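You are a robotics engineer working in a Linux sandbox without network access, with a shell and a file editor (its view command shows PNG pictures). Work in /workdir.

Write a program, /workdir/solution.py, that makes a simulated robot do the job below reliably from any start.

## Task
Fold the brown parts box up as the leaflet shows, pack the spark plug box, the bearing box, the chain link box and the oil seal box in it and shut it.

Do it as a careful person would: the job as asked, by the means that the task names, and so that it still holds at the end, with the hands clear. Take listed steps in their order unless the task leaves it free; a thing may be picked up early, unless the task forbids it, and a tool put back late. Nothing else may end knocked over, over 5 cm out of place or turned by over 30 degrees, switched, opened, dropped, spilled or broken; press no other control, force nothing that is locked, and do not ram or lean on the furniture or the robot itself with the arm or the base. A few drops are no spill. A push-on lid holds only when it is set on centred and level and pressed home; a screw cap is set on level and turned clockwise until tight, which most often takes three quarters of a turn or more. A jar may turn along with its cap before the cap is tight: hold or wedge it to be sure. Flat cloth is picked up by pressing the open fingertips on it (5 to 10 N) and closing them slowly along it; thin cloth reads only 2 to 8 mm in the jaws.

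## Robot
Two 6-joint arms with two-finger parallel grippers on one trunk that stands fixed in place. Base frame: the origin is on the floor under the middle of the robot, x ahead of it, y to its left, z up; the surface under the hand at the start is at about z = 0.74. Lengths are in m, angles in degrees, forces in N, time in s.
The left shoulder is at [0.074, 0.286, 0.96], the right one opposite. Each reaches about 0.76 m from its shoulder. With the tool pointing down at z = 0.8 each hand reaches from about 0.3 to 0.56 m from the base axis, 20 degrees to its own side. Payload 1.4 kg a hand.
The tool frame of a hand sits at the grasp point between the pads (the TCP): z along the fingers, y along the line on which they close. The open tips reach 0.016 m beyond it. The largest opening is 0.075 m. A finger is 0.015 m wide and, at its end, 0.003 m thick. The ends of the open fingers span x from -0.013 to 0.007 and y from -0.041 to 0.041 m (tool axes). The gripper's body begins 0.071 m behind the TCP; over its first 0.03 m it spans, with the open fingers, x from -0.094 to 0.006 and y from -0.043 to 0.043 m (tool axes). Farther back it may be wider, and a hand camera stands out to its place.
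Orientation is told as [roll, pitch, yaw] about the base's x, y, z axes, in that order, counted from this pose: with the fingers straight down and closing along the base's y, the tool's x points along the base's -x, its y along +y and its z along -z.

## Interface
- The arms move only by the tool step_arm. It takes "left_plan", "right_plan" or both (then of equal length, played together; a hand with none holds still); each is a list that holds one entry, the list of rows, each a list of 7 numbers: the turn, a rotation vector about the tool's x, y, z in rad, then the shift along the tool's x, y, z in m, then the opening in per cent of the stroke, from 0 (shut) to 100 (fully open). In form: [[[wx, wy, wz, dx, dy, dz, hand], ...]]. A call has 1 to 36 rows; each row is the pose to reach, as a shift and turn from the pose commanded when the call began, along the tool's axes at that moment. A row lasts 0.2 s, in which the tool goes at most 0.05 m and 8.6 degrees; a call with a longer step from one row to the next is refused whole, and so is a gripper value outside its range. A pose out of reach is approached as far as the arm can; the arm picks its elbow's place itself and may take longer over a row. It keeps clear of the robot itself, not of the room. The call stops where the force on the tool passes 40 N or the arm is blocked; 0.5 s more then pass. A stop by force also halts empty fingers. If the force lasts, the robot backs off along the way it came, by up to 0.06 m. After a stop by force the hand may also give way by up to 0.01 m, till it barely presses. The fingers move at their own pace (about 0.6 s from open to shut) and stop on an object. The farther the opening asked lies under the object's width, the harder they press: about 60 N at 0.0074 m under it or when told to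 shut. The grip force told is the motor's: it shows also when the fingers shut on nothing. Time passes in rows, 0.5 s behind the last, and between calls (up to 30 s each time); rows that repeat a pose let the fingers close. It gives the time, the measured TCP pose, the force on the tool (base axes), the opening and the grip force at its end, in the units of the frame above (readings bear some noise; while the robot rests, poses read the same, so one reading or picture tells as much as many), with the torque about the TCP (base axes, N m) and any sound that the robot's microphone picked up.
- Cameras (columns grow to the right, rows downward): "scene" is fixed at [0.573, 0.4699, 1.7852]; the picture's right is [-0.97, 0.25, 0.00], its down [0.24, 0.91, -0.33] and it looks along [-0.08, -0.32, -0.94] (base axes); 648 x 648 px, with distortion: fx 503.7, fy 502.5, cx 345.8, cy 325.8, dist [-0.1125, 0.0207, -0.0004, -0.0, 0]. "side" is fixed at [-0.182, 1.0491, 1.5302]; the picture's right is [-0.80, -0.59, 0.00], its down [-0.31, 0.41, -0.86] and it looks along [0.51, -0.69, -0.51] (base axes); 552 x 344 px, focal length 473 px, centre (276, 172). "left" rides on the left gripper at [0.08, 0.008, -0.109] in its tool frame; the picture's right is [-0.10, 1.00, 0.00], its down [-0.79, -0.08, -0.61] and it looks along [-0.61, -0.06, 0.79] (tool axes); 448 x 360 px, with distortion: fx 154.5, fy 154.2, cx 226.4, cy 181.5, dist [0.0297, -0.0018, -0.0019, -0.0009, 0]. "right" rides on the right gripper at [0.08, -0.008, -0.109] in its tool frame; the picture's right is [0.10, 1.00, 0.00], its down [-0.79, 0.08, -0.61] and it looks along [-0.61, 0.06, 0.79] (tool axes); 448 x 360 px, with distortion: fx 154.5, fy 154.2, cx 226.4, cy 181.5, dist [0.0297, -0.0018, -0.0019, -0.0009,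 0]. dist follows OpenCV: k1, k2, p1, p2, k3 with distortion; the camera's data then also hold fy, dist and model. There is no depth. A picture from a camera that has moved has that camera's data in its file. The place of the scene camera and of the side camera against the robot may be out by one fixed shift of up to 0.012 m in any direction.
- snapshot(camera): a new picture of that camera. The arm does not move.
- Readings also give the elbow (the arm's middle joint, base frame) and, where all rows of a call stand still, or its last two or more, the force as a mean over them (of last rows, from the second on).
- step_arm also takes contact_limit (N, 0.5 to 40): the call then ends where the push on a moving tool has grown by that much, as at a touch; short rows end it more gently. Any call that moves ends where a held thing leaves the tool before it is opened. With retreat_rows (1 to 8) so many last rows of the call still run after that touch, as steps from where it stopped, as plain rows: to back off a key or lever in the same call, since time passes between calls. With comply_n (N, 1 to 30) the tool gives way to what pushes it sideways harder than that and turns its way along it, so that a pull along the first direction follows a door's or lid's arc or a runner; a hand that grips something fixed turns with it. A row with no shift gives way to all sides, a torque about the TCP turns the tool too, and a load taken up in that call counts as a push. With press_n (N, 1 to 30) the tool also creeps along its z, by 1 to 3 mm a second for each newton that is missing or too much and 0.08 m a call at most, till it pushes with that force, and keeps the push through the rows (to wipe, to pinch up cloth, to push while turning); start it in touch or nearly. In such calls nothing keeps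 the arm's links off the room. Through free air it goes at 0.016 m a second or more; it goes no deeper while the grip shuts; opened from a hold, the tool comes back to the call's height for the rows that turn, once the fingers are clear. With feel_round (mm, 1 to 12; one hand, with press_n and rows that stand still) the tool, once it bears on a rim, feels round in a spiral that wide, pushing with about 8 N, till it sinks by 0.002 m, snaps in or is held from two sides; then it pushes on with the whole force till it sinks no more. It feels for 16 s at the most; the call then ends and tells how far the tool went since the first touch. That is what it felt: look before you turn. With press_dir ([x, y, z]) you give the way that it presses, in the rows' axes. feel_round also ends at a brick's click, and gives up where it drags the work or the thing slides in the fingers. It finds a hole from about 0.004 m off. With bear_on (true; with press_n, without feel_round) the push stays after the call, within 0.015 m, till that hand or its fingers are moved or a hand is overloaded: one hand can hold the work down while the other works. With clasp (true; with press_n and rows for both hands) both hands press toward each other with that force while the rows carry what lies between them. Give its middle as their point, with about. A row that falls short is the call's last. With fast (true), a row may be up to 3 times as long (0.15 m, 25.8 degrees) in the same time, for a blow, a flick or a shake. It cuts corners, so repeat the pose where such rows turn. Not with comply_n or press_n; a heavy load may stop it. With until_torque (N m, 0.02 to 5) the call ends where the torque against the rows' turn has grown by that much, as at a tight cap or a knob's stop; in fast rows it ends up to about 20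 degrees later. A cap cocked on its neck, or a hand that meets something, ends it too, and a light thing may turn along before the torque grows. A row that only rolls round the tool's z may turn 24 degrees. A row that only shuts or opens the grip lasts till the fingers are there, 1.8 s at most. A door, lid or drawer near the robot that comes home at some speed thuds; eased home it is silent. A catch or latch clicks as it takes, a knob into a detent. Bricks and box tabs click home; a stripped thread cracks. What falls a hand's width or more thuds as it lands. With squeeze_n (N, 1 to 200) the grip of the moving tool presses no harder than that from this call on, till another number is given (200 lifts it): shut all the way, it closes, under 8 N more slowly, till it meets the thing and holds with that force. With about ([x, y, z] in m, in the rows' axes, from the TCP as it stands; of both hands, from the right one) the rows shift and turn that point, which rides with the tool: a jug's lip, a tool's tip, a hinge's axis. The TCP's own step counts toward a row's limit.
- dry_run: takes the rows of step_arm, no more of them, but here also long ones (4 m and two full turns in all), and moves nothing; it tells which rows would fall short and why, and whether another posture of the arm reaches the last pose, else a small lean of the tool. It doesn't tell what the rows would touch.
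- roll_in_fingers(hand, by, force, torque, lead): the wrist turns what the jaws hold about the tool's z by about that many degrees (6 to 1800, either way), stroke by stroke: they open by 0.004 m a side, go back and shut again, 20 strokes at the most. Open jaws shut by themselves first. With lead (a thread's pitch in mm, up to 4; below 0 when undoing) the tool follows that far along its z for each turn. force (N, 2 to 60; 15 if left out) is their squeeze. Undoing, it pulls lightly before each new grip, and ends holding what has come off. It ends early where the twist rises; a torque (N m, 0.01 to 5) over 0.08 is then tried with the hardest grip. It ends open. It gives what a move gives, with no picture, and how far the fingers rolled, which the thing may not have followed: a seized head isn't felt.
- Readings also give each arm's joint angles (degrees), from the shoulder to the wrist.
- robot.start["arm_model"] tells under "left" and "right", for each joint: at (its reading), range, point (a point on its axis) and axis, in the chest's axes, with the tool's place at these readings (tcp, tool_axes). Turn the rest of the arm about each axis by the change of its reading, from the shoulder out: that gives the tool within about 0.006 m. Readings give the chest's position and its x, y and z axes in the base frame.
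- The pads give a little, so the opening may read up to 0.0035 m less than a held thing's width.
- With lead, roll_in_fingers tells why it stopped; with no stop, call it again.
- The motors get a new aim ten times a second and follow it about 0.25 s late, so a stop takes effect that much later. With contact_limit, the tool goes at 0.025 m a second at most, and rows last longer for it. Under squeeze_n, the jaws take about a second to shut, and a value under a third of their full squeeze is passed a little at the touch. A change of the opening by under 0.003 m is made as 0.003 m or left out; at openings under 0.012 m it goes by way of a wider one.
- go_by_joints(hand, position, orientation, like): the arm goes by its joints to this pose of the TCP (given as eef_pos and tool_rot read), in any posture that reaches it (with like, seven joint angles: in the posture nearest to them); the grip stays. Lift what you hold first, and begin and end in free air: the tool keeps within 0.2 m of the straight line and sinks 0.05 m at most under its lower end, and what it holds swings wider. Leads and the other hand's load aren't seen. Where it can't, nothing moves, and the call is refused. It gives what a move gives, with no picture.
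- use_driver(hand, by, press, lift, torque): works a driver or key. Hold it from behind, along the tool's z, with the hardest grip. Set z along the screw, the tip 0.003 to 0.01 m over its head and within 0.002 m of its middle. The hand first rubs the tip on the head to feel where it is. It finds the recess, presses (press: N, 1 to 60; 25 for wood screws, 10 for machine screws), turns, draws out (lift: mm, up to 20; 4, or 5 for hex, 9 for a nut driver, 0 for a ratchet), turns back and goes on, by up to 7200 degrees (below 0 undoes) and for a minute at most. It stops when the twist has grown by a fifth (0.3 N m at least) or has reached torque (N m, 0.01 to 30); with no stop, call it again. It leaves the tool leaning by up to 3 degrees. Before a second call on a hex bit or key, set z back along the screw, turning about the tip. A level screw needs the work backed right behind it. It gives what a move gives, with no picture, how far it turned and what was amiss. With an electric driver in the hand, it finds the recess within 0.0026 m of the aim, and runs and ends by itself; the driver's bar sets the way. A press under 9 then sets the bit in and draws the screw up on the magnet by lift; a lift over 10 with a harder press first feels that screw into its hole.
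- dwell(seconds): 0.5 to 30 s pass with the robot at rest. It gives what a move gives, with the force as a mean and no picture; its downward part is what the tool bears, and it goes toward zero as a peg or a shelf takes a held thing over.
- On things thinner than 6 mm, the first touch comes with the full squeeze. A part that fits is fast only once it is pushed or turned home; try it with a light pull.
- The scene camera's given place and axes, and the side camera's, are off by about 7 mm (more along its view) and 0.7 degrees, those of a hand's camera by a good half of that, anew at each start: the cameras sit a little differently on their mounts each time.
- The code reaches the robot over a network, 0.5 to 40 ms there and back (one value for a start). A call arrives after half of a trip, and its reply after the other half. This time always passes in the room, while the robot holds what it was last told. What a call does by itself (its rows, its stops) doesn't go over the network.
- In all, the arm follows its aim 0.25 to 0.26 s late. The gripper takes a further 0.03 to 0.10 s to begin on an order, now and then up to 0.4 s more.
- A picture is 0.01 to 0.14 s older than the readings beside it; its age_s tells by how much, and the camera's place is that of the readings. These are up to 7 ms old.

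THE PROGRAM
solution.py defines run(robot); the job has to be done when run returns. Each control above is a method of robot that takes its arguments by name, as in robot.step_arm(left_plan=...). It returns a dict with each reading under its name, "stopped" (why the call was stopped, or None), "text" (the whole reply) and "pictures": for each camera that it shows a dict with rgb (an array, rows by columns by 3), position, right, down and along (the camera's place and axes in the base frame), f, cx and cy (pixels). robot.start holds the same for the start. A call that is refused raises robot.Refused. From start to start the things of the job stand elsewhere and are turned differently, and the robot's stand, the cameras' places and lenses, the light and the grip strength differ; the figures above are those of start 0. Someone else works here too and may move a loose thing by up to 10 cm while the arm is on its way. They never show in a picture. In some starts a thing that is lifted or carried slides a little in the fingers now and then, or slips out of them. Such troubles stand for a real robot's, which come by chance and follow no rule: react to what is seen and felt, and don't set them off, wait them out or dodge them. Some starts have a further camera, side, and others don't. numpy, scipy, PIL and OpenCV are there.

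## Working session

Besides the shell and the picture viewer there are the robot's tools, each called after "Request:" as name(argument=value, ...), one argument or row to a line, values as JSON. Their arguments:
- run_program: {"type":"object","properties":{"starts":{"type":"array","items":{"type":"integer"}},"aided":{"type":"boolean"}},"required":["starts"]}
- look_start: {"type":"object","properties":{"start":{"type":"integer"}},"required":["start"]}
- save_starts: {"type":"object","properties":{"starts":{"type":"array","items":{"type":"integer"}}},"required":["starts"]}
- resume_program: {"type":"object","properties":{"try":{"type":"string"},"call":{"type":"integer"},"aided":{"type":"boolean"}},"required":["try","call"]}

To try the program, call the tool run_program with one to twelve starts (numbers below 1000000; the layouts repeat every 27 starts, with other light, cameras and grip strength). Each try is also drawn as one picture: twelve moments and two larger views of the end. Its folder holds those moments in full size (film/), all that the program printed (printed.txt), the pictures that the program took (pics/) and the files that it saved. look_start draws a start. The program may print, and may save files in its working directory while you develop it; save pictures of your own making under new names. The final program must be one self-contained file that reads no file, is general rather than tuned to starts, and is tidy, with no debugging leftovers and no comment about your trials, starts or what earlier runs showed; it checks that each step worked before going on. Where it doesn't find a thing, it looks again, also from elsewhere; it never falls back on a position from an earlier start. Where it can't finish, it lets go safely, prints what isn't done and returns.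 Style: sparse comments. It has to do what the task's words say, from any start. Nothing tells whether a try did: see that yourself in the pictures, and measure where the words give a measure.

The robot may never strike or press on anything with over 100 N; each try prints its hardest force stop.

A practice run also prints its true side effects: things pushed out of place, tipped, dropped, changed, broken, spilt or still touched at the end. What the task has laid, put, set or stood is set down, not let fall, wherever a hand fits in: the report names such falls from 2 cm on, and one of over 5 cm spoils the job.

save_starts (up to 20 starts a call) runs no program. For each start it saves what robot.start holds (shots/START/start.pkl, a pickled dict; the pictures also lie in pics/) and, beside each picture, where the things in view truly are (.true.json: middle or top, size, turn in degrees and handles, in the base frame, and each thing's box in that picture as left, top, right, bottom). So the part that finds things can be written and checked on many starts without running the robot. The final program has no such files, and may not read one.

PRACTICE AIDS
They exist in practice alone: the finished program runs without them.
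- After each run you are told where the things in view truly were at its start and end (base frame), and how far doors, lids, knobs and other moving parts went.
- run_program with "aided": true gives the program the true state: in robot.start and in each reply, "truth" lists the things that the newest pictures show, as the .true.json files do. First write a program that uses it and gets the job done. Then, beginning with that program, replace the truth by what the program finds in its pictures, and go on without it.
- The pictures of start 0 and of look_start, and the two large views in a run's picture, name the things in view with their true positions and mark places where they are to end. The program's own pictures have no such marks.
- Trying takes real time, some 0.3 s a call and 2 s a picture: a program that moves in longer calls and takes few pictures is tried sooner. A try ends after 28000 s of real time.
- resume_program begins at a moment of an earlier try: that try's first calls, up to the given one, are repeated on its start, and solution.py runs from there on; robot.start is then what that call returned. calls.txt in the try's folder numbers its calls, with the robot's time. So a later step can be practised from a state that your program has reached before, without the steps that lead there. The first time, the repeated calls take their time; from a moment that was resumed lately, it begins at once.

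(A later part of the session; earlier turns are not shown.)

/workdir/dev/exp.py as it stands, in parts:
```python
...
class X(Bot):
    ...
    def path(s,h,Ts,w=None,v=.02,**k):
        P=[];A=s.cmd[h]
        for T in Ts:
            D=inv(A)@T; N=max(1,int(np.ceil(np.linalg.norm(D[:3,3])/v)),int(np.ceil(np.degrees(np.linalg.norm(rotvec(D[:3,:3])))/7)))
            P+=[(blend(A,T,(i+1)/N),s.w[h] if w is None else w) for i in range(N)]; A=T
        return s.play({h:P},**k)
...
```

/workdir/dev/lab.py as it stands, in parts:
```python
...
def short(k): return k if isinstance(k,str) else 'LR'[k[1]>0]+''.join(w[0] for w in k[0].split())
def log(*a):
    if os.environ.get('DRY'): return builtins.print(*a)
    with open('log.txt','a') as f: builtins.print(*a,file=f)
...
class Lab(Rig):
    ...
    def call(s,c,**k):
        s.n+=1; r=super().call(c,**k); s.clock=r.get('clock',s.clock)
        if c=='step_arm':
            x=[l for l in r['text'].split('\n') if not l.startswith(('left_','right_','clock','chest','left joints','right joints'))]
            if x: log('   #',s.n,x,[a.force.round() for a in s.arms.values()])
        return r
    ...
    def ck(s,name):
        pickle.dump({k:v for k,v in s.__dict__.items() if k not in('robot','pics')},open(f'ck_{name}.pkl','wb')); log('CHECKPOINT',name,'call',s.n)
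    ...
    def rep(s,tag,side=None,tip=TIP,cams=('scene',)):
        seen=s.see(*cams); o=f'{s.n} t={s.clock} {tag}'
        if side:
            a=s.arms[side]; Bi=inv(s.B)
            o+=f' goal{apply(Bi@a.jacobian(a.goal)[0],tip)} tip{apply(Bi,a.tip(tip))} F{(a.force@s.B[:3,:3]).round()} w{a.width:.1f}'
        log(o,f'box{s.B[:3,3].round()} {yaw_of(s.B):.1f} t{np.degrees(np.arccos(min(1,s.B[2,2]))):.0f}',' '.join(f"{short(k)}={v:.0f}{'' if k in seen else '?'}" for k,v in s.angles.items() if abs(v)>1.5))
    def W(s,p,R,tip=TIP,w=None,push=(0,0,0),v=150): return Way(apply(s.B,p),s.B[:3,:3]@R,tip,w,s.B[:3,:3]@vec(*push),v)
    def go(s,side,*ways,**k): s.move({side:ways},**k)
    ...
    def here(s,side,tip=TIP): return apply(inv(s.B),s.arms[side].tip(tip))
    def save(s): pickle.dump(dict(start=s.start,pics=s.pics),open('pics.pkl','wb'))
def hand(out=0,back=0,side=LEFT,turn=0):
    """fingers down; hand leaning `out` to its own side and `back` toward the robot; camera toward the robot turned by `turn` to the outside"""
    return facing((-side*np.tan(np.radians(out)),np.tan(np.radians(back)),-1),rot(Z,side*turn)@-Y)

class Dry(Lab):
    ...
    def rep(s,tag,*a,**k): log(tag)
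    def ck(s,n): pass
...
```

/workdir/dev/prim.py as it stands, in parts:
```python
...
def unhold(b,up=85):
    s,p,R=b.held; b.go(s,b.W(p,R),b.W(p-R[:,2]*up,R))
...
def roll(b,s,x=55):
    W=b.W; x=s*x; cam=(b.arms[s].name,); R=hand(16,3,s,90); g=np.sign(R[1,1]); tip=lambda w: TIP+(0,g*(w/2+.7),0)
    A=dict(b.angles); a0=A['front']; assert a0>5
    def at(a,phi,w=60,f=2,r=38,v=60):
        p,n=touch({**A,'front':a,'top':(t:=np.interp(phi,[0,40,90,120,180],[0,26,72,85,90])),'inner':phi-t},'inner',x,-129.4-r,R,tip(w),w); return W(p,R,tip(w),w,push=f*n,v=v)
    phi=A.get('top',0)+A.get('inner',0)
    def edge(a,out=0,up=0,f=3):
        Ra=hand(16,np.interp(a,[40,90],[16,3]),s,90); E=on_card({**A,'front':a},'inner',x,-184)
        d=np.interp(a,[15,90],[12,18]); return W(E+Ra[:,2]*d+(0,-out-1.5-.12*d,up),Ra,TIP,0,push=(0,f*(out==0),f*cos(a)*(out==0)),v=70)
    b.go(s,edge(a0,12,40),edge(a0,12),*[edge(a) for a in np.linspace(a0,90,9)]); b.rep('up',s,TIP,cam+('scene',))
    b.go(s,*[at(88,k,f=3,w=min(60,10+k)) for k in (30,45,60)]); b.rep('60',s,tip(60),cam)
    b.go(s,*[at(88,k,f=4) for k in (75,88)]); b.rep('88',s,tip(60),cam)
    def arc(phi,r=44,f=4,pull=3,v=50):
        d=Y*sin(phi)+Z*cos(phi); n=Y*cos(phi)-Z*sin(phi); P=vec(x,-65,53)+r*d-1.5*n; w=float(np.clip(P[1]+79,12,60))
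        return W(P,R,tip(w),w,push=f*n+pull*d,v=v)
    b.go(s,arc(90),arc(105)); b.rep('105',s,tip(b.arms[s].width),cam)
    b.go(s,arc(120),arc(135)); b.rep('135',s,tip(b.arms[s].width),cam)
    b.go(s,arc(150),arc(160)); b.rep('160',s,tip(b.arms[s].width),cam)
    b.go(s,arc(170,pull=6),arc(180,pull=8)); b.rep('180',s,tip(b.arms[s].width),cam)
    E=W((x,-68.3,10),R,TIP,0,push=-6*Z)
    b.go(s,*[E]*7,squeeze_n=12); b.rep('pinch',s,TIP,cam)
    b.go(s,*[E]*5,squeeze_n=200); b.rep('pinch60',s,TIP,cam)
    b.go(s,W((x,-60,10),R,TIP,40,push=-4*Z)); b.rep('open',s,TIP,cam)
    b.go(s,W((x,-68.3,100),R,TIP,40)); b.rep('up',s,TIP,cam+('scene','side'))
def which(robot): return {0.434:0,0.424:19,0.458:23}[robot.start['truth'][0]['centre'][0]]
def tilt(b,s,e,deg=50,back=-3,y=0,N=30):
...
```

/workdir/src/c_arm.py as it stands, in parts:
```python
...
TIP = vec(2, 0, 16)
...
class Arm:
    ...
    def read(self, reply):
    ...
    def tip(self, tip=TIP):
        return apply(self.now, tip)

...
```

Request:
resume_program(
  try="036_start0",
  call=115,
  aided=true,
)

```text
start 0: the program ran to its end; ended at 172 s after 6 calls; force stops 0; side effects: none; picture: runs/037_start0/film.png
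truly, at the start (base frame, m): brown parts box middle [0.434, 0.036, 0.741], turned -108.0 degrees; spark plug box middle [0.468, -0.346, 0.76], turned 53.0 degrees; brown parts box inside top [0.436, 0.035, 0.743], turned -108.0 degrees; bearing box middle [0.519, -0.279, 0.758], turned 53.0 degrees; chain link box middle [0.375, -0.276, 0.758], turned 53.0 degrees; oil seal box middle [0.427, -0.209, 0.757], turned 53.0 degrees; brown parts box inner wall middle [0.287, 0.083, 0.741], turned to -0.0 degrees (shut 90.0, open 0.0); brown parts box wall top middle [0.314, 0.074, 0.741], turned to -0.0 degrees (shut 90.0, open 0.0); brown parts box front wall middle [0.341, 0.066, 0.741], turned to -0.0 degrees (shut 90.0, open 0.0); brown parts box right front ear middle [0.304, -0.051, 0.741], turned to -0.0 degrees (shut 90.0, open 0.0); brown parts box right side middle [0.397, -0.08, 0.741], turned to 0.0 degrees (shut 90.0, open 0.0); brown parts box left front ear middle [0.378, 0.182, 0.741], turned to -0.0 degrees (shut 90.0, open 0.0); order board middle [0.449, -0.276, 0.744], turned 53.0 degrees; brown parts box left side middle [0.471, 0.152, 0.741], turned to 0.0 degrees (shut 90.0, open 0.0); brown parts box back wall middle [0.527, 0.006, 0.741], turned to -0.0 degrees (shut 90.0, open 0.0); brown parts box right back ear middle [0.489, -0.11, 0.741], turned to 0.0 degrees (shut 90.0, open 0.0)
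truly, at the end (base frame, m): brown parts box middle [0.476, 0.051, 0.742], turned -90.0 degrees; spark plug box middle [0.468, -0.346, 0.76], turned 53.0 degrees; brown parts box inside top [0.478, 0.051, 0.743], turned -90.0 degrees; bearing box middle [0.519, -0.279, 0.758], turned 53.0 degrees; oil seal box middle [0.427, -0.209, 0.757], turned 53.0 degrees; brown parts box left side middle [0.476, 0.147, 0.767], turned to 90.3 degrees (shut 90.0, open 0.0); brown parts box wall top middle [0.407, 0.051, 0.794], turned to 69.7 degrees (shut 90.0, open 0.0); brown parts box inner wall middle [0.412, 0.051, 0.77], turned to 108.0 degrees (shut 90.0, open 0.0); brown parts box left front ear middle [0.408, 0.118, 0.767], turned to 89.6 degrees (shut 90.0, open 0.0); brown parts box front wall middle [0.404, 0.051, 0.767], turned to 89.8 degrees (shut 90.0, open 0.0); brown parts box right side middle [0.476, -0.046, 0.767], turned to 90.3 degrees (shut 90.0, open 0.0); brown parts box left back ear middle [0.569, 0.162, 0.767], turned to -31.0 degrees (shut 90.0, open 0.0); brown parts box back wall middle [0.573, 0.051, 0.741], turned to -0.0 degrees (shut 90.0, open 0.0); brown parts box right back ear middle [0.568, -0.062, 0.767], turned to -34.3 degrees (shut 90.0, open 0.0); brown parts box left lid wing middle [0.668, 0.162, 0.742], turned to 0.0 degrees (shut 90.0, open 0.0); brown parts box lid middle [0.665, 0.05, 0.742], turned to 0.0 degrees (shut 90.0, open 0.0)
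truly, parts that move: brown parts box inner wall turns from 90 (shut) to 0 (open) degrees: -0 at the start, -0 to 108.6 on the way, 108 at the end; brown parts box wall top turns from 90 (shut) to 0 (open) degrees: -0 at the start, -0 to 69.9 on the way, 69.7 at the end; brown parts box front wall turns from 90 (shut) to 0 (open) degrees: -0 at the start, -0 to 89.8 on the way, 89.8 at the end; brown parts box right front ear turns from 90 (shut) to 0 (open) degrees: -0 at the start, -0 to -0 on the way, -0 at the end; brown parts box right side turns from 90 (shut) to 0 (open) degrees: 0 at the start, 0 to 90.4 on the way, 90.3 at the end; brown parts box left front ear turns from 90 (shut) to 0 (open) degrees: -0 at the start, -0 to 89.6 on the way, 89.6 at the end; brown parts box left side turns from 90 (shut) to 0 (open) degrees: 0 at the start, 0 to 90.4 on the way, 90.3 at the end; brown parts box back wall turns from 90 (shut) to 0 (open) degrees: -0 at the start, -0 to -0 on the way, -0 at the end
```

```bash
cd /workdir; dev/ll | sed 's/ t=[0-9.]*//; s/Rbe.*//' | cut -c1-600
```

```text
== 037_start0
clock: 168.8
left_eef_pos: [0.4851, 0.1234, 0.8383]
left_too ... t_elbow: [0.2431, -0.176, 1.1309]
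left joints allow a turn about the tool's z of: [140.0, -100.0]
chest position: [-0.0, 0.0001, 0.9598]
chest axes: [[1.0, 0.0, 0.0], [0.0, 1.0, 0.0], [0.0, 0.0, 1.0]]
119 free goal[ 40. -40. 100.] tip[ 41.7 -41.1 100.1] F[ 6. -9. -0.] w0.0 box[476.  51. 740.] -90.0 t0 inner=108 top=70 front=90 Rfe=90? Rs=90 Lfe=90 Ls=90 
['stopped', 'text', 'clock', 'left_eef_pos', 'left_tool_rot', 'left_force', 'left_mean force', 'left_wrist_torque', 'left_width', 'left_finger_force', 'left_joint angles', 'left_elbow', 'right_eef_pos', 'right_tool_rot', 'right_force', 'right_mean force', 'right_wrist_torque', 'right_width', 'right_finger_force', 'right_joint angles', 'right_elbow', 'chest position', 'chest axes', 'truth', 'pictures']
121 free goal[ 40. -40. 100.] tip[ 41.7 -41.1 100.1] F[ 5. -9. -0.] w0.0 box[476.  51. 740.] -90.0 t0 inner=108 top=70 front=90 Rfe=90? Rs=90 Lfe=90 Ls=90 
{'name': 'brown parts box', 'centre': [0.476, 0.051, 0.742], 'size': [0.193, 0.143, 0.003], 'yaw': -90.0, 'tilt': 0, 'foot_top_z': [0.74, 0.743]}
{'name': 'brown parts box wall top', 'centre': [0.407, 0.051, 0.794], 'moves': 'turns', 'axis': [0.0, 1.0, 0.0], 'pivot': [0.404, 0.051, 0.793], 'now': 69.7, 'shut_open': [90.0, 0.0]}
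{'name': 'brown parts box inner wall', 'centre': [0.412, 0.051, 0.77], 'handles': [[0.412, 0.051, 0.753]], 'moves': 'turns', 'axis': [0.0, 1.0, 0.0], 'pivot': [0.411, 0.051, 0.795], 'now': 108.0, 'shut_open': [90.0, 0.0]}
```

```bash
cd /workdir; python - <<'E'
l=open('dev/lab.py').read()
l=l.replace("        if c=='step_arm':\n","        for w in re.findall(r'.{0,60}(?:click|sound|hear|microph).{0,60}',r['text']): log('   SOUND',s.n,c,w)\n        if c=='step_arm':\n")
open('dev/lab.py','w').write(l)
p=open('dev/prim.py').read()
p=p.replace("    b.go(s,*[E]*5,squeeze_n=200); b.rep('pinch60',s,TIP,cam)\n","    b.ck('pinched'); b.go(s,*[E]*5,squeeze_n=200); b.rep('pinch60',s,TIP,cam)\n    for F in (5,10,16): b.go(s,*[W((x,-63,8),R,tip(20),20,push=(0,-F,-6))]*3); b.rep(f'pull{F}',s,tip(20),cam)\n")
open('dev/prim.py','w').write(p)
l=open('dev/lab.py').read().replace('''{short(k)}={v:.0f}''','''{short(k)}={v:.{int(k in('top','inner','front'))}f}'''); open('dev/lab.py','w').write(l)
E
cat > solution.py <<'E'
import sys
sys.path.insert(0,'/workdir/dev')
from prim import *
def run(robot):
    b=Lab(robot,0,('035','lifted'))
    try: roll(b,RIGHT); b.ck('rolled')
    finally: b.save()
E
```

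```text
(no output)
```

Request:
resume_program(
  try="035_start0",
  call=76,
  aided=true,
)

```text
start 0: the program ran to its end; ended at 159 s after 31 calls; force stops 0; side effects: pk box is still touched; picture: runs/038_start0/film.png
truly, at the start (base frame, m): brown parts box middle [0.434, 0.036, 0.741], turned -108.0 degrees; spark plug box middle [0.468, -0.346, 0.76], turned 53.0 degrees; brown parts box inside top [0.436, 0.035, 0.743], turned -108.0 degrees; bearing box middle [0.519, -0.279, 0.758], turned 53.0 degrees; chain link box middle [0.375, -0.276, 0.758], turned 53.0 degrees; oil seal box middle [0.427, -0.209, 0.757], turned 53.0 degrees; brown parts box inner wall middle [0.287, 0.083, 0.741], turned to -0.0 degrees (shut 90.0, open 0.0); brown parts box wall top middle [0.314, 0.074, 0.741], turned to -0.0 degrees (shut 90.0, open 0.0); brown parts box front wall middle [0.341, 0.066, 0.741], turned to -0.0 degrees (shut 90.0, open 0.0); brown parts box right front ear middle [0.304, -0.051, 0.741], turned to -0.0 degrees (shut 90.0, open 0.0); brown parts box right side middle [0.397, -0.08, 0.741], turned to 0.0 degrees (shut 90.0, open 0.0); brown parts box left front ear middle [0.378, 0.182, 0.741], turned to -0.0 degrees (shut 90.0, open 0.0); order board middle [0.449, -0.276, 0.744], turned 53.0 degrees; brown parts box left side middle [0.471, 0.152, 0.741], turned to 0.0 degrees (shut 90.0, open 0.0); brown parts box back wall middle [0.527, 0.006, 0.741], turned to -0.0 degrees (shut 90.0, open 0.0); brown parts box right back ear middle [0.489, -0.11, 0.741], turned to 0.0 degrees (shut 90.0, open 0.0)
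truly, at the end (base frame, m): brown parts box middle [0.476, 0.051, 0.741], turned -90.0 degrees; spark plug box middle [0.468, -0.346, 0.76], turned 53.0 degrees; brown parts box inside top [0.478, 0.051, 0.743], turned -90.0 degrees; bearing box middle [0.519, -0.279, 0.758], turned 53.0 degrees; chain link box middle [0.375, -0.276, 0.758], turned 53.0 degrees; oil seal box middle [0.427, -0.209, 0.757], turned 53.0 degrees; brown parts box left side middle [0.476, 0.147, 0.767], turned to 90.3 degrees (shut 90.0, open 0.0); brown parts box wall top middle [0.407, 0.051, 0.794], turned to 69.5 degrees (shut 90.0, open 0.0); brown parts box back wall middle [0.573, 0.051, 0.741], turned to 0.0 degrees (shut 90.0, open 0.0); brown parts box inner wall middle [0.411, 0.051, 0.77], turned to 108.7 degrees (shut 90.0, open 0.0); brown parts box left back ear middle [0.569, 0.162, 0.767], turned to -31.0 degrees (shut 90.0, open 0.0); brown parts box front wall middle [0.404, 0.051, 0.767], turned to 89.8 degrees (shut 90.0, open 0.0); brown parts box right side middle [0.476, -0.046, 0.767], turned to 90.4 degrees (shut 90.0, open 0.0); brown parts box right back ear middle [0.568, -0.062, 0.767], turned to -34.3 degrees (shut 90.0, open 0.0); brown parts box lid middle [0.665, 0.051, 0.742], turned to 0.0 degrees (shut 90.0, open 0.0); brown parts box left lid wing middle [0.668, 0.162, 0.742], turned to 0.0 degrees (shut 90.0, open 0.0)
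truly, parts that move: brown parts box inner wall turns from 90 (shut) to 0 (open) degrees: -0 at the start, -0 to 110 on the way, 108.7 at the end; brown parts box wall top turns from 90 (shut) to 0 (open) degrees: -0 at the start, -0 to 98.1 on the way, 69.5 at the end; brown parts box front wall turns from 90 (shut) to 0 (open) degrees: -0 at the start, -0 to 90.6 on the way, 89.8 at the end; brown parts box right front ear turns from 90 (shut) to 0 (open) degrees: -0 at the start, -0 to 94.1 on the way, 89.6 at the end; brown parts box right side turns from 90 (shut) to 0 (open) degrees: 0 at the start, 0 to 90.5 on the way, 90.4 at the end; brown parts box left front ear turns from 90 (shut) to 0 (open) degrees: -0 at the start, -0 to 94.1 on the way, 89.6 at the end; brown parts box left side turns from 90 (shut) to 0 (open) degrees: 0 at the start, 0 to 90.5 on the way, 90.3 at the end; brown parts box back wall turns from 90 (shut) to 0 (open) degrees: -0 at the start, -1.1 to -0 on the way, 0 at the end
```

```bash
cd /workdir; dev/ll | sed 's/ t=[0-9.]*//; s/Rbe.*//; s/box\[.*t0//' | cut -c1-260
```

```text
== 038_start0
79 up goal[ 49.6 -73.7  96.6] tip[ 53.5 -92.4  96. ] F[  5. -13.   4.] w0.0  inner=10.2 top=11.0 front=69.0 Rfe=87 Rs=87 Lfe=87 Ls=87 
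81 60 goal[ 51.  -51.   80.4] tip[ 52.1 -55.6  79.3] F[ 4. -7.  5.] w59.6  inner=12.5 top=22.3 front=90.5 Rfe=90 Rs=87 Lfe=90 Ls=87 
83 88 goal[ 55.  -29.5  60.9] tip[ 53.6 -40.7  58.4] F[  2. -10.   7.] w59.6  inner=16.4 top=68.0 front=90.6 Rfe=94 Rs=87 Lfe=94 Ls=87 
85 105 goal[ 55.  -22.4  43. ] tip[ 53.8 -26.2  41.2] F[ 1. -3.  6.] w56.4  inner=17.2 top=91.5 front=90.6 Rfe=94 Rs=90 Lfe=94 Ls=90 
87 135 goal[ 54.6 -32.5  23. ] tip[ 51.9 -29.6  22.3] F[-1.  1.  6.] w46.8  inner=32.6 top=98.1 front=90.3 Rfe=93 Rs=90 Lfe=93 Ls=90 
89 160 goal[ 55.  -49.   12.1] tip[ 50.8 -44.8  13.2] F[-2.  4.  3.] w29.6  inner=55.2 top=97.9 front=90.3 Rfe=92 Rs=90 Lfe=92 Ls=90 
91 180 goal[ 55.  -61.7   9.1] tip[ 51.4 -55.6  10.6] F[ 2.  0. 10.] w19.2  inner=82.8 top=83.1 front=88.7 Rfe=90 Rs=90 Lfe=90 Ls=90 
93 pinch goal[ 55.  -68.3  10. ] tip[ 53.9 -63.3  10.4] F[ 3. -5.  6.] w19.2  inner=83.7 top=82.4 front=88.7 Rfe=90 Rs=90 Lfe=90 Ls=90 
CHECKPOINT pinched call 93
95 pinch60 goal[ 55.  -68.5  10. ] tip[ 54.  -67.4  10.6] F[-1. -1.  9.] w9.2  inner=110.0 top=70.1 front=89.9 Rfe=90 Rs=90 Lfe=90 Ls=90 
97 pull5 goal[ 55. -63.   8.] tip[ 55.3 -63.5   3.8] F[1. 2. 0.] w20.4  inner=108.8 top=69.6 front=89.8 Rfe=90 Rs=90 Lfe=90 Ls=90 
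99 pull10 goal[ 55.  -62.8   8. ] tip[ 55.7 -64.8   3.4] F[-0.  7.  2.] w20.4  inner=108.8 top=69.6 front=89.8 Rfe=90 Rs=90 Lfe=90 Ls=90 
101 pull16 goal[ 55. -63.   8.] tip[ 55.4 -66.8   2.8] F[2. 9. 5.] w20.8  inner=108.8 top=69.6 front=89.8 Rfe=90 Rs=90 Lfe=90 Ls=90 
103 open goal[ 55.  -59.8  10. ] tip[ 57.  -67.1   6.4] F[ 4. -5.  2.] w39.6  inner=108.8 top=69.5 front=89.8 Rfe=90 Rs=90 Lfe=90 Ls=90 
107 up goal[ 55.  -68.3 100. ] tip[ 54.  -67.8  98.7] F[-1.  2. -3.] w39.6  inner=108.7 top=69.5 front=89.8 Rfe=90 Rs=90 Lfe=90 Ls=90 
CHECKPOINT rolled call 107
```

```bash
cd /workdir; python - <<'E'
p=open('dev/prim.py').read()
a=p.index("    b.go(s,arc(170,pull=6)"); z=p.index("def which")
p=p[:a]+'''    b.ck('160'); unhold(b)
    g2=lambda w: TIP+(0,-g*w/2,0); z=b.here(s,tip(30))[2]
    for w in (26,22,18,14,11,8,0):
        b.go(s,*[W((x,-73.5,z),R,g2(max(w,9)),w,v=30)]*2); b.rep(f'w{w}',s,TIP,cam)
    b.go(s,W((x,-68.3,z),R,TIP,30)); b.rep('open',s,TIP,cam)
    b.go(s,W((x,-68.3,100),R,TIP,30)); b.rep('up',s,TIP,cam+('scene','side'))
'''+p[z:]
open('dev/prim.py','w').write(p)
E
```

```text
(no output)
```

Request:
resume_program(
  try="035_start0",
  call=76,
  aided=true,
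)

```text
start 0: the program ran to its end; ended at 161 s after 34 calls; force stops 0; side effects: pk box front is still touched; pk box inner is still touched; picture: runs/039_start0/film.png
truly, at the start (base frame, m): brown parts box middle [0.434, 0.036, 0.741], turned -108.0 degrees; spark plug box middle [0.468, -0.346, 0.76], turned 53.0 degrees; brown parts box inside top [0.436, 0.035, 0.743], turned -108.0 degrees; bearing box middle [0.519, -0.279, 0.758], turned 53.0 degrees; chain link box middle [0.375, -0.276, 0.758], turned 53.0 degrees; oil seal box middle [0.427, -0.209, 0.757], turned 53.0 degrees; brown parts box inner wall middle [0.287, 0.083, 0.741], turned to -0.0 degrees (shut 90.0, open 0.0); brown parts box wall top middle [0.314, 0.074, 0.741], turned to -0.0 degrees (shut 90.0, open 0.0); brown parts box front wall middle [0.341, 0.066, 0.741], turned to -0.0 degrees (shut 90.0, open 0.0); brown parts box right front ear middle [0.304, -0.051, 0.741], turned to -0.0 degrees (shut 90.0, open 0.0); brown parts box right side middle [0.397, -0.08, 0.741], turned to 0.0 degrees (shut 90.0, open 0.0); brown parts box left front ear middle [0.378, 0.182, 0.741], turned to -0.0 degrees (shut 90.0, open 0.0); order board middle [0.449, -0.276, 0.744], turned 53.0 degrees; brown parts box left side middle [0.471, 0.152, 0.741], turned to 0.0 degrees (shut 90.0, open 0.0); brown parts box back wall middle [0.527, 0.006, 0.741], turned to -0.0 degrees (shut 90.0, open 0.0); brown parts box right back ear middle [0.489, -0.11, 0.741], turned to 0.0 degrees (shut 90.0, open 0.0)
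truly, at the end (base frame, m): brown parts box middle [0.457, 0.032, 0.79], turned -88.0 degrees; spark plug box middle [0.468, -0.346, 0.76], turned 53.0 degrees; brown parts box inside top [0.459, 0.032, 0.791], turned -88.0 degrees; bearing box middle [0.519, -0.279, 0.758], turned 53.0 degrees; chain link box middle [0.375, -0.276, 0.758], turned 53.0 degrees; oil seal box middle [0.427, -0.209, 0.757], turned 53.0 degrees; brown parts box right front ear middle [0.395, -0.033, 0.834], turned to 89.4 degrees (shut 90.0, open 0.0); brown parts box left side middle [0.458, 0.13, 0.804], turned to 90.1 degrees (shut 90.0, open 0.0); brown parts box wall top middle [0.394, 0.037, 0.854], turned to 67.7 degrees (shut 90.0, open 0.0); brown parts box inner wall middle [0.412, 0.036, 0.834], turned to 71.2 degrees (shut 90.0, open 0.0); brown parts box front wall middle [0.388, 0.034, 0.828], turned to 85.4 degrees (shut 90.0, open 0.0); brown parts box right side middle [0.464, -0.061, 0.826], turned to 90.1 degrees (shut 90.0, open 0.0); brown parts box left back ear middle [0.549, 0.146, 0.786], turned to -31.0 degrees (shut 90.0, open 0.0); brown parts box left front ear middle [0.391, 0.101, 0.819], turned to 89.4 degrees (shut 90.0, open 0.0); brown parts box back wall middle [0.553, 0.033, 0.774], turned to 1.7 degrees (shut 90.0, open 0.0); brown parts box right back ear middle [0.555, -0.076, 0.812], turned to -34.2 degrees (shut 90.0, open 0.0)
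truly, parts that move: brown parts box inner wall turns from 90 (shut) to 0 (open) degrees: -0 at the start, -0 to 104.6 on the way, 71.2 at the end; brown parts box wall top turns from 90 (shut) to 0 (open) degrees: -0 at the start, -0 to 98.1 on the way, 67.7 at the end; brown parts box front wall turns from 90 (shut) to 0 (open) degrees: -0 at the start, -0 to 90.6 on the way, 85.4 at the end; brown parts box right front ear turns from 90 (shut) to 0 (open) degrees: -0 at the start, -0 to 94.1 on the way, 89.4 at the end; brown parts box right side turns from 90 (shut) to 0 (open) degrees: 0 at the start, 0 to 90.5 on the way, 90.1 at the end; brown parts box left front ear turns from 90 (shut) to 0 (open) degrees: -0 at the start, -0 to 94.1 on the way, 89.4 at the end; brown parts box left side turns from 90 (shut) to 0 (open) degrees: 0 at the start, 0 to 90.5 on the way, 90.1 at the end; brown parts box back wall turns from 90 (shut) to 0 (open) degrees: -0 at the start, -0 to 5.6 on the way, 1.7 at the end
```

```bash
cd /workdir; dev/ll | sed 's/ t=[0-9.]*//; s/Rfe.*//' | tail -n +7 | cut -c1-260
```

```text
89 160 goal[ 55.  -49.   12.1] tip[ 51.1 -45.2  12.4] F[-1.  4.  4.] w29.6 box[476.  51. 740.] -90.0 t0 inner=55.3 top=97.9 front=90.3 
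CHECKPOINT 160 call 89
92 w26 goal[ 52.5 -59.4  10.4] tip[ 53.3 -59.2  10.4] F[ 4. -6.  2.] w26.4 box[474.  49. 742.] -89.7 t1 inner=60.2 top=97.3 front=90.1 
94 w22 goal[ 52.9 -61.6  12.6] tip[ 52.8 -60.4  12.6] F[-6.  6. -4.] w24.0 box[473.  47. 742.] -89.3 t1 inner=64.3 top=95.6 front=88.8 
96 w18 goal[ 54.  -65.1  10.6] tip[ 52.9 -61.7  12.1] F[-4.  4.  0.] w20.4 box[473.  46. 743.] -88.8 t2 inner=78.5 top=85.9 front=88.7 
98 w14 goal[ 53.4 -68.4   8.5] tip[ 52.9 -64.1  11.6] F[-5.  4. -0.] w16.4 box[475.  45. 745.] -88.5 t3 inner=93.2 top=76.4 front=88.9 
100 w11 goal[ 53.5 -69.7   9.3] tip[ 53.4 -65.1  11.4] F[ 4. -9.  3.] w14.8 box[475.  44. 746.] -87.9 t5 inner=97.2 top=74.2 front=89.1 
102 w8 goal[ 53.9 -70.5  10.4] tip[ 53.5 -66.2  11.3] F[ 4. -6.  1.] w12.4 box[477.  44. 747.] -87.8 t5 inner=103.2 top=71.1 front=89.4 
104 w0 goal[ 53.8 -68.7  10.4] tip[ 53.7 -66.3  11. ] F[ 4. -6.  1.] w12.0 box[476.  43. 748.] -87.4 t6 inner=104.6 top=70.7 front=89.5 
106 open goal[ 54.2 -60.5  26.8] tip[ 53.6 -60.9  26.6] F[ 4. -6.  2.] w30.4 box[471.  41. 740.] -88.3 t0 inner=79.8 top=69.2 front=86.9 
110 up goal[ 52.1 -60.2  36.1] tip[ 52.1 -60.9  33.7] F[-4.  6.  1.] w30.4 box[456.  31. 788.] -88.5 t12 inner=71.2 top=67.7 front=85.4 
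CHECKPOINT rolled call 110
```

```bash
cd /workdir; cat > solution.py <<'E'
import sys
sys.path.insert(0,'/workdir/dev')
from prim import *
def run(robot):
    b=Lab(robot,0,('038','rolled')); W=b.W; s=RIGHT; x=55; cam=('right',)
    R=hand(16,0,s,90); Q=hand(22,3,-s)
    try:
        unhold(b,80)
        b.go(-s,W((-x,-64,75),Q),W((-x,-64,58),Q,v=40),W((-x,-64,56),Q,push=-25*Z))
        b.go(s,W((x,-67,40),R,TIP,30),W((x,-67,9),R,TIP,24)); b.rep('down',s,TIP,cam)
        for N in (8,14,20,28,40,200):
            b.go(s,*[W((x,-67.5,9),R,TIP,0,push=-10*Z)]*7,squeeze_n=N); b.rep(f'pinch{N}',s,TIP,cam)
        for N in (40,28,20,12,6):
            b.go(s,*[W((x,-67.5,9),R,TIP,0,push=-10*Z)]*3,squeeze_n=N); b.rep(f'pinch{N}',s,TIP,cam)
        b.go(s,W((x,-68,10),R,TIP,30),squeeze_n=200); b.rep('open',s,TIP,cam)
        b.go(-s,W((-x,-64,56),Q),W((-x-30,-50,110),Q))
        b.go(s,W((x,-68,100),R,TIP,30)); b.rep('up',s,TIP,cam+('scene',)); b.ck('seated')
    finally: b.save()
E
```

```text
(no output)
```

Request:
resume_program(
  try="038_start0",
  call=107,
  aided=true,
)

```text
start 0: the program crashed; ended at 166 s after 3 calls; force stops 1, the hardest at 51 N; side effects: pk box inner is still touched; picture: runs/040_start0/film.png
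truly, at the start (base frame, m): brown parts box middle [0.434, 0.036, 0.741], turned -108.0 degrees; spark plug box middle [0.468, -0.346, 0.76], turned 53.0 degrees; brown parts box inside top [0.436, 0.035, 0.743], turned -108.0 degrees; bearing box middle [0.519, -0.279, 0.758], turned 53.0 degrees; chain link box middle [0.375, -0.276, 0.758], turned 53.0 degrees; oil seal box middle [0.427, -0.209, 0.757], turned 53.0 degrees; brown parts box inner wall middle [0.287, 0.083, 0.741], turned to -0.0 degrees (shut 90.0, open 0.0); brown parts box wall top middle [0.314, 0.074, 0.741], turned to -0.0 degrees (shut 90.0, open 0.0); brown parts box front wall middle [0.341, 0.066, 0.741], turned to -0.0 degrees (shut 90.0, open 0.0); brown parts box right front ear middle [0.304, -0.051, 0.741], turned to -0.0 degrees (shut 90.0, open 0.0); brown parts box right side middle [0.397, -0.08, 0.741], turned to 0.0 degrees (shut 90.0, open 0.0); brown parts box left front ear middle [0.378, 0.182, 0.741], turned to -0.0 degrees (shut 90.0, open 0.0); order board middle [0.449, -0.276, 0.744], turned 53.0 degrees; brown parts box left side middle [0.471, 0.152, 0.741], turned to 0.0 degrees (shut 90.0, open 0.0); brown parts box back wall middle [0.527, 0.006, 0.741], turned to -0.0 degrees (shut 90.0, open 0.0); brown parts box right back ear middle [0.489, -0.11, 0.741], turned to 0.0 degrees (shut 90.0, open 0.0)
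truly, at the end (base frame, m): brown parts box middle [0.476, 0.051, 0.741], turned -90.0 degrees; spark plug box middle [0.468, -0.346, 0.76], turned 53.0 degrees; brown parts box inside top [0.478, 0.051, 0.743], turned -90.0 degrees; bearing box middle [0.519, -0.279, 0.758], turned 53.0 degrees; chain link box middle [0.375, -0.276, 0.758], turned 53.0 degrees; oil seal box middle [0.427, -0.209, 0.757], turned 53.0 degrees; brown parts box left front ear middle [0.411, 0.118, 0.767], turned to 95.6 degrees (shut 90.0, open 0.0); brown parts box right front ear middle [0.41, -0.016, 0.767], turned to 95.3 degrees (shut 90.0, open 0.0); brown parts box inner wall middle [0.401, 0.051, 0.792], turned to 83.9 degrees (shut 90.0, open 0.0); brown parts box wall top middle [0.376, 0.051, 0.787], turned to 37.8 degrees (shut 90.0, open 0.0); brown parts box front wall middle [0.39, 0.051, 0.763], turned to 55.3 degrees (shut 90.0, open 0.0); brown parts box left side middle [0.476, 0.147, 0.767], turned to 90.3 degrees (shut 90.0, open 0.0); brown parts box right side middle [0.476, -0.046, 0.767], turned to 90.3 degrees (shut 90.0, open 0.0); brown parts box left back ear middle [0.569, 0.162, 0.767], turned to -31.0 degrees (shut 90.0, open 0.0); brown parts box right back ear middle [0.568, -0.062, 0.767], turned to -34.3 degrees (shut 90.0, open 0.0); brown parts box back wall middle [0.573, 0.051, 0.741], turned to 0.0 degrees (shut 90.0, open 0.0)
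truly, parts that move: brown parts box inner wall turns from 90 (shut) to 0 (open) degrees: -0 at the start, -0 to 110 on the way, 83.9 at the end; brown parts box wall top turns from 90 (shut) to 0 (open) degrees: -0 at the start, -0 to 98.1 on the way, 37.8 at the end; brown parts box front wall turns from 90 (shut) to 0 (open) degrees: -0 at the start, -0 to 90.6 on the way, 55.3 at the end; brown parts box right front ear turns from 90 (shut) to 0 (open) degrees: -0 at the start, -0 to 95.3 on the way, 95.3 at the end; brown parts box right side turns from 90 (shut) to 0 (open) degrees: 0 at the start, 0 to 90.5 on the way, 90.3 at the end; brown parts box left front ear turns from 90 (shut) to 0 (open) degrees: -0 at the start, -0 to 95.6 on the way, 95.6 at the end; brown parts box left side turns from 90 (shut) to 0 (open) degrees: 0 at the start, 0 to 90.5 on the way, 90.3 at the end; brown parts box back wall turns from 90 (shut) to 0 (open) degrees: -0 at the start, -0 to -0 on the way, 0 at the end
Traceback (most recent call last):
  File "solution.py", line 10, in run
    b.go(s,W((x,-67,40),R,TIP,30),W((x,-67,9),R,TIP,24)); b.rep('down',s,TIP,cam)
    ~~~~^^^^^^^^^^^^^^^^^^^^^^^^^^^^^^^^^^^^^^^^^^^^^^^^
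  File "/workdir/dev/lab.py", line 75, in go
    def go(s,side,*ways,**k): s.move({side:ways},**k)
                              ~~~~~~^^^^^^^^^^^^^^^^^
  File "/workdir/src/c_arm.py", line 210, in move
    self.play({s: sum(legs, []) for s, legs in plans.items()}, **options)
    ~~~~~~~~~^^^^^^^^^^^^^^^^^^^^^^^^^^^^^^^^^^^^^^^^^^^^^^^^^^^^^^^^^^^^
  File "/workdir/dev/lab.py", line 57, in play
    super().play(plans,**o)
    ~~~~~~~~~~~~^^^^^^^^^^^
  File "/workdir/src/c_arm.py", line 199, in play
    raise Failed(f"the arm stopped: {stopped or 'out of reach'}")
a_geom.Failed: the arm stopped: stopped in row 5 (right hand): the force on the tool passed its limit at 51 N (the readings are from after the stop); the commanded pose is now the measured one
```

```bash
cd /workdir; dev/ll | sed 's/ t=[0-9.]*//; s/Rfe.*//; s/goal\[[^]]*\]//' | cut -c1-260
```

```text
== 040_start0
   # 110 ['stops so far: 1, the hardest at 51 N', 'stopped in row 5 (right hand): the force on the tool passed its limit at 51 N (the readings are from after the stop); the commanded pose is now the measured one'] [array([0., 2., 5.]), array([ 0.,  2., 16.])]
```

```bash
cd /workdir; python - <<'E'
s=open('solution.py').read()
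s=s.replace("('038','rolled')","('038','pinched')").replace("-x,-64,","-x,-68,").replace("R=hand(16,0,s,90)","R=hand(16,2,s,90)")
s=s.replace("        b.go(s,W((x,-67,40),R,TIP,30),W((x,-67,9),R,TIP,24)); b.rep('down',s,TIP,cam)\n","        b.rep('down',-s,TIP,cam)\n").replace("(8,14,20,28,40,200)","(14,20,28,40,200)")
open('solution.py','w').write(s)
E
```

```text
(no output)
```

Request:
resume_program(
  try="038_start0",
  call=93,
  aided=true,
)

```text
start 0: the program ran to its end; ended at 177 s after 29 calls; force stops 0; side effects: none; picture: runs/041_start0/film.png
truly, at the start (base frame, m): brown parts box middle [0.434, 0.036, 0.741], turned -108.0 degrees; spark plug box middle [0.468, -0.346, 0.76], turned 53.0 degrees; brown parts box inside top [0.436, 0.035, 0.743], turned -108.0 degrees; bearing box middle [0.519, -0.279, 0.758], turned 53.0 degrees; chain link box middle [0.375, -0.276, 0.758], turned 53.0 degrees; oil seal box middle [0.427, -0.209, 0.757], turned 53.0 degrees; brown parts box inner wall middle [0.287, 0.083, 0.741], turned to -0.0 degrees (shut 90.0, open 0.0); brown parts box wall top middle [0.314, 0.074, 0.741], turned to -0.0 degrees (shut 90.0, open 0.0); brown parts box front wall middle [0.341, 0.066, 0.741], turned to -0.0 degrees (shut 90.0, open 0.0); brown parts box right front ear middle [0.304, -0.051, 0.741], turned to -0.0 degrees (shut 90.0, open 0.0); brown parts box right side middle [0.397, -0.08, 0.741], turned to 0.0 degrees (shut 90.0, open 0.0); brown parts box left front ear middle [0.378, 0.182, 0.741], turned to -0.0 degrees (shut 90.0, open 0.0); order board middle [0.449, -0.276, 0.744], turned 53.0 degrees; brown parts box left side middle [0.471, 0.152, 0.741], turned to 0.0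 degrees (shut 90.0, open 0.0); brown parts box back wall middle [0.527, 0.006, 0.741], turned to -0.0 degrees (shut 90.0, open 0.0); brown parts box right back ear middle [0.489, -0.11, 0.741], turned to 0.0 degrees (shut 90.0, open 0.0)
truly, at the end (base frame, m): brown parts box middle [0.476, 0.051, 0.742], turned -90.0 degrees; spark plug box middle [0.468, -0.346, 0.76], turned 53.0 degrees; brown parts box inside top [0.478, 0.051, 0.743], turned -90.0 degrees; bearing box middle [0.519, -0.279, 0.758], turned 53.0 degrees; chain link box middle [0.375, -0.276, 0.758], turned 53.0 degrees; oil seal box middle [0.427, -0.209, 0.757], turned 53.0 degrees; brown parts box wall top middle [0.407, 0.051, 0.794], turned to 73.4 degrees (shut 90.0, open 0.0); brown parts box right front ear middle [0.408, -0.016, 0.767], turned to 89.6 degrees (shut 90.0, open 0.0); brown parts box inner wall middle [0.414, 0.051, 0.77], turned to 98.5 degrees (shut 90.0, open 0.0); brown parts box left front ear middle [0.408, 0.118, 0.767], turned to 89.6 degrees (shut 90.0, open 0.0); brown parts box front wall middle [0.404, 0.051, 0.767], turned to 89.1 degrees (shut 90.0, open 0.0); brown parts box left side middle [0.476, 0.147, 0.767], turned to 90.3 degrees (shut 90.0, open 0.0); brown parts box right side middle [0.476, -0.046, 0.767], turned to 90.4 degrees (shut 90.0, open 0.0); brown parts box left back ear middle [0.569, 0.162, 0.767], turned to -31.0 degrees (shut 90.0, open 0.0); brown parts box right back ear middle [0.568, -0.062, 0.767], turned to -34.3 degrees (shut 90.0, open 0.0); brown parts box back wall middle [0.573, 0.051, 0.742], turned to 0.0 degrees (shut 90.0, open 0.0)
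truly, parts that move: brown parts box inner wall turns from 90 (shut) to 0 (open) degrees: -0 at the start, -0 to 99.4 on the way, 98.5 at the end; brown parts box wall top turns from 90 (shut) to 0 (open) degrees: -0 at the start, -0 to 98.1 on the way, 73.4 at the end; brown parts box front wall turns from 90 (shut) to 0 (open) degrees: -0 at the start, -0 to 90.6 on the way, 89.1 at the end; brown parts box right front ear turns from 90 (shut) to 0 (open) degrees: -0 at the start, -0 to 94.1 on the way, 89.6 at the end; brown parts box right side turns from 90 (shut) to 0 (open) degrees: 0 at the start, 0 to 90.5 on the way, 90.4 at the end; brown parts box left front ear turns from 90 (shut) to 0 (open) degrees: -0 at the start, -0 to 94.1 on the way, 89.6 at the end; brown parts box left side turns from 90 (shut) to 0 (open) degrees: 0 at the start, 0 to 90.5 on the way, 90.3 at the end; brown parts box back wall turns from 90 (shut) to 0 (open) degrees: -0 at the start, -0 to -0 on the way, 0 at the end
```

```bash
cd /workdir; dev/ll | sed 's/ t=[0-9.]*//; s/Rfe.*//; s/goal\[[^]]*\]//' | cut -c1-260
```

```text
== 041_start0
96 down  tip[-55.7 -72.3  51. ] F[-2.  3. 22.] w0.0 box[476.  51. 740.] -90.0 t0 inner=84.7 top=81.8 front=88.7 
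98 pinch14  tip[ 53.8 -63.8   9. ] F[ 2. -5. 14.] w18.8 box[476.  51. 740.] -90.0 t0 inner=84.7 top=81.9 front=88.7 
100 pinch20  tip[ 54.3 -64.1   8.6] F[-0. -3. 14.] w18.8 box[476.  51. 740.] -90.0 t0 inner=85.0 top=81.7 front=88.7 
102 pinch28  tip[ 54.5 -64.3   8.6] F[-4.  2. 15.] w18.4 box[476.  51. 740.] -90.0 t0 inner=86.2 top=80.9 front=88.8 
104 pinch40  tip[ 53.7 -64.6   9. ] F[ 2. -4. 13.] w17.6 box[476.  51. 740.] -90.0 t0 inner=87.7 top=80.0 front=88.8 
106 pinch200  tip[ 53.7 -65.8   8.9] F[ 4. -6. 13.] w15.2 box[476.  51. 740.] -90.0 t0 inner=96.4 top=74.8 front=89.1 
108 pinch40  tip[ 54.3 -65.3   8.9] F[-1. -0. 15.] w14.4 box[476.  51. 740.] -90.0 t0 inner=97.8 top=74.0 front=89.1 
110 pinch28  tip[ 54.6 -65.6   8.8] F[-2. -1. 15.] w14.4 box[476.  51. 740.] -90.0 t0 inner=98.6 top=73.5 front=89.2 
112 pinch20  tip[ 54.4 -65.9   8.8] F[ 2. -6. 14.] w14.4 box[476.  51. 740.] -90.0 t0 inner=99.0 top=73.3 front=89.2 
114 pinch12  tip[ 54.4 -65.9   8.8] F[ 0.  1. 16.] w14.4 box[476.  51. 740.] -90.0 t0 inner=99.3 top=73.1 front=89.2 
116 pinch6  tip[ 54.  -65.8   8.5] F[ 2. -4. 14.] w14.4 box[476.  51. 740.] -90.0 t0 inner=99.4 top=73.0 front=89.2 
118 open  tip[ 56.4 -70.    8.1] F[-2.  2. -4.] w29.6 box[476.  51. 740.] -90.0 t0 inner=98.7 top=73.5 front=89.1 
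122 up  tip[ 52.9 -66.2  99.4] F[-1.  0. -2.] w29.6 box[476.  51. 740.] -90.0 t0 inner=98.5 top=73.4 front=89.1 
CHECKPOINT seated call 122
```

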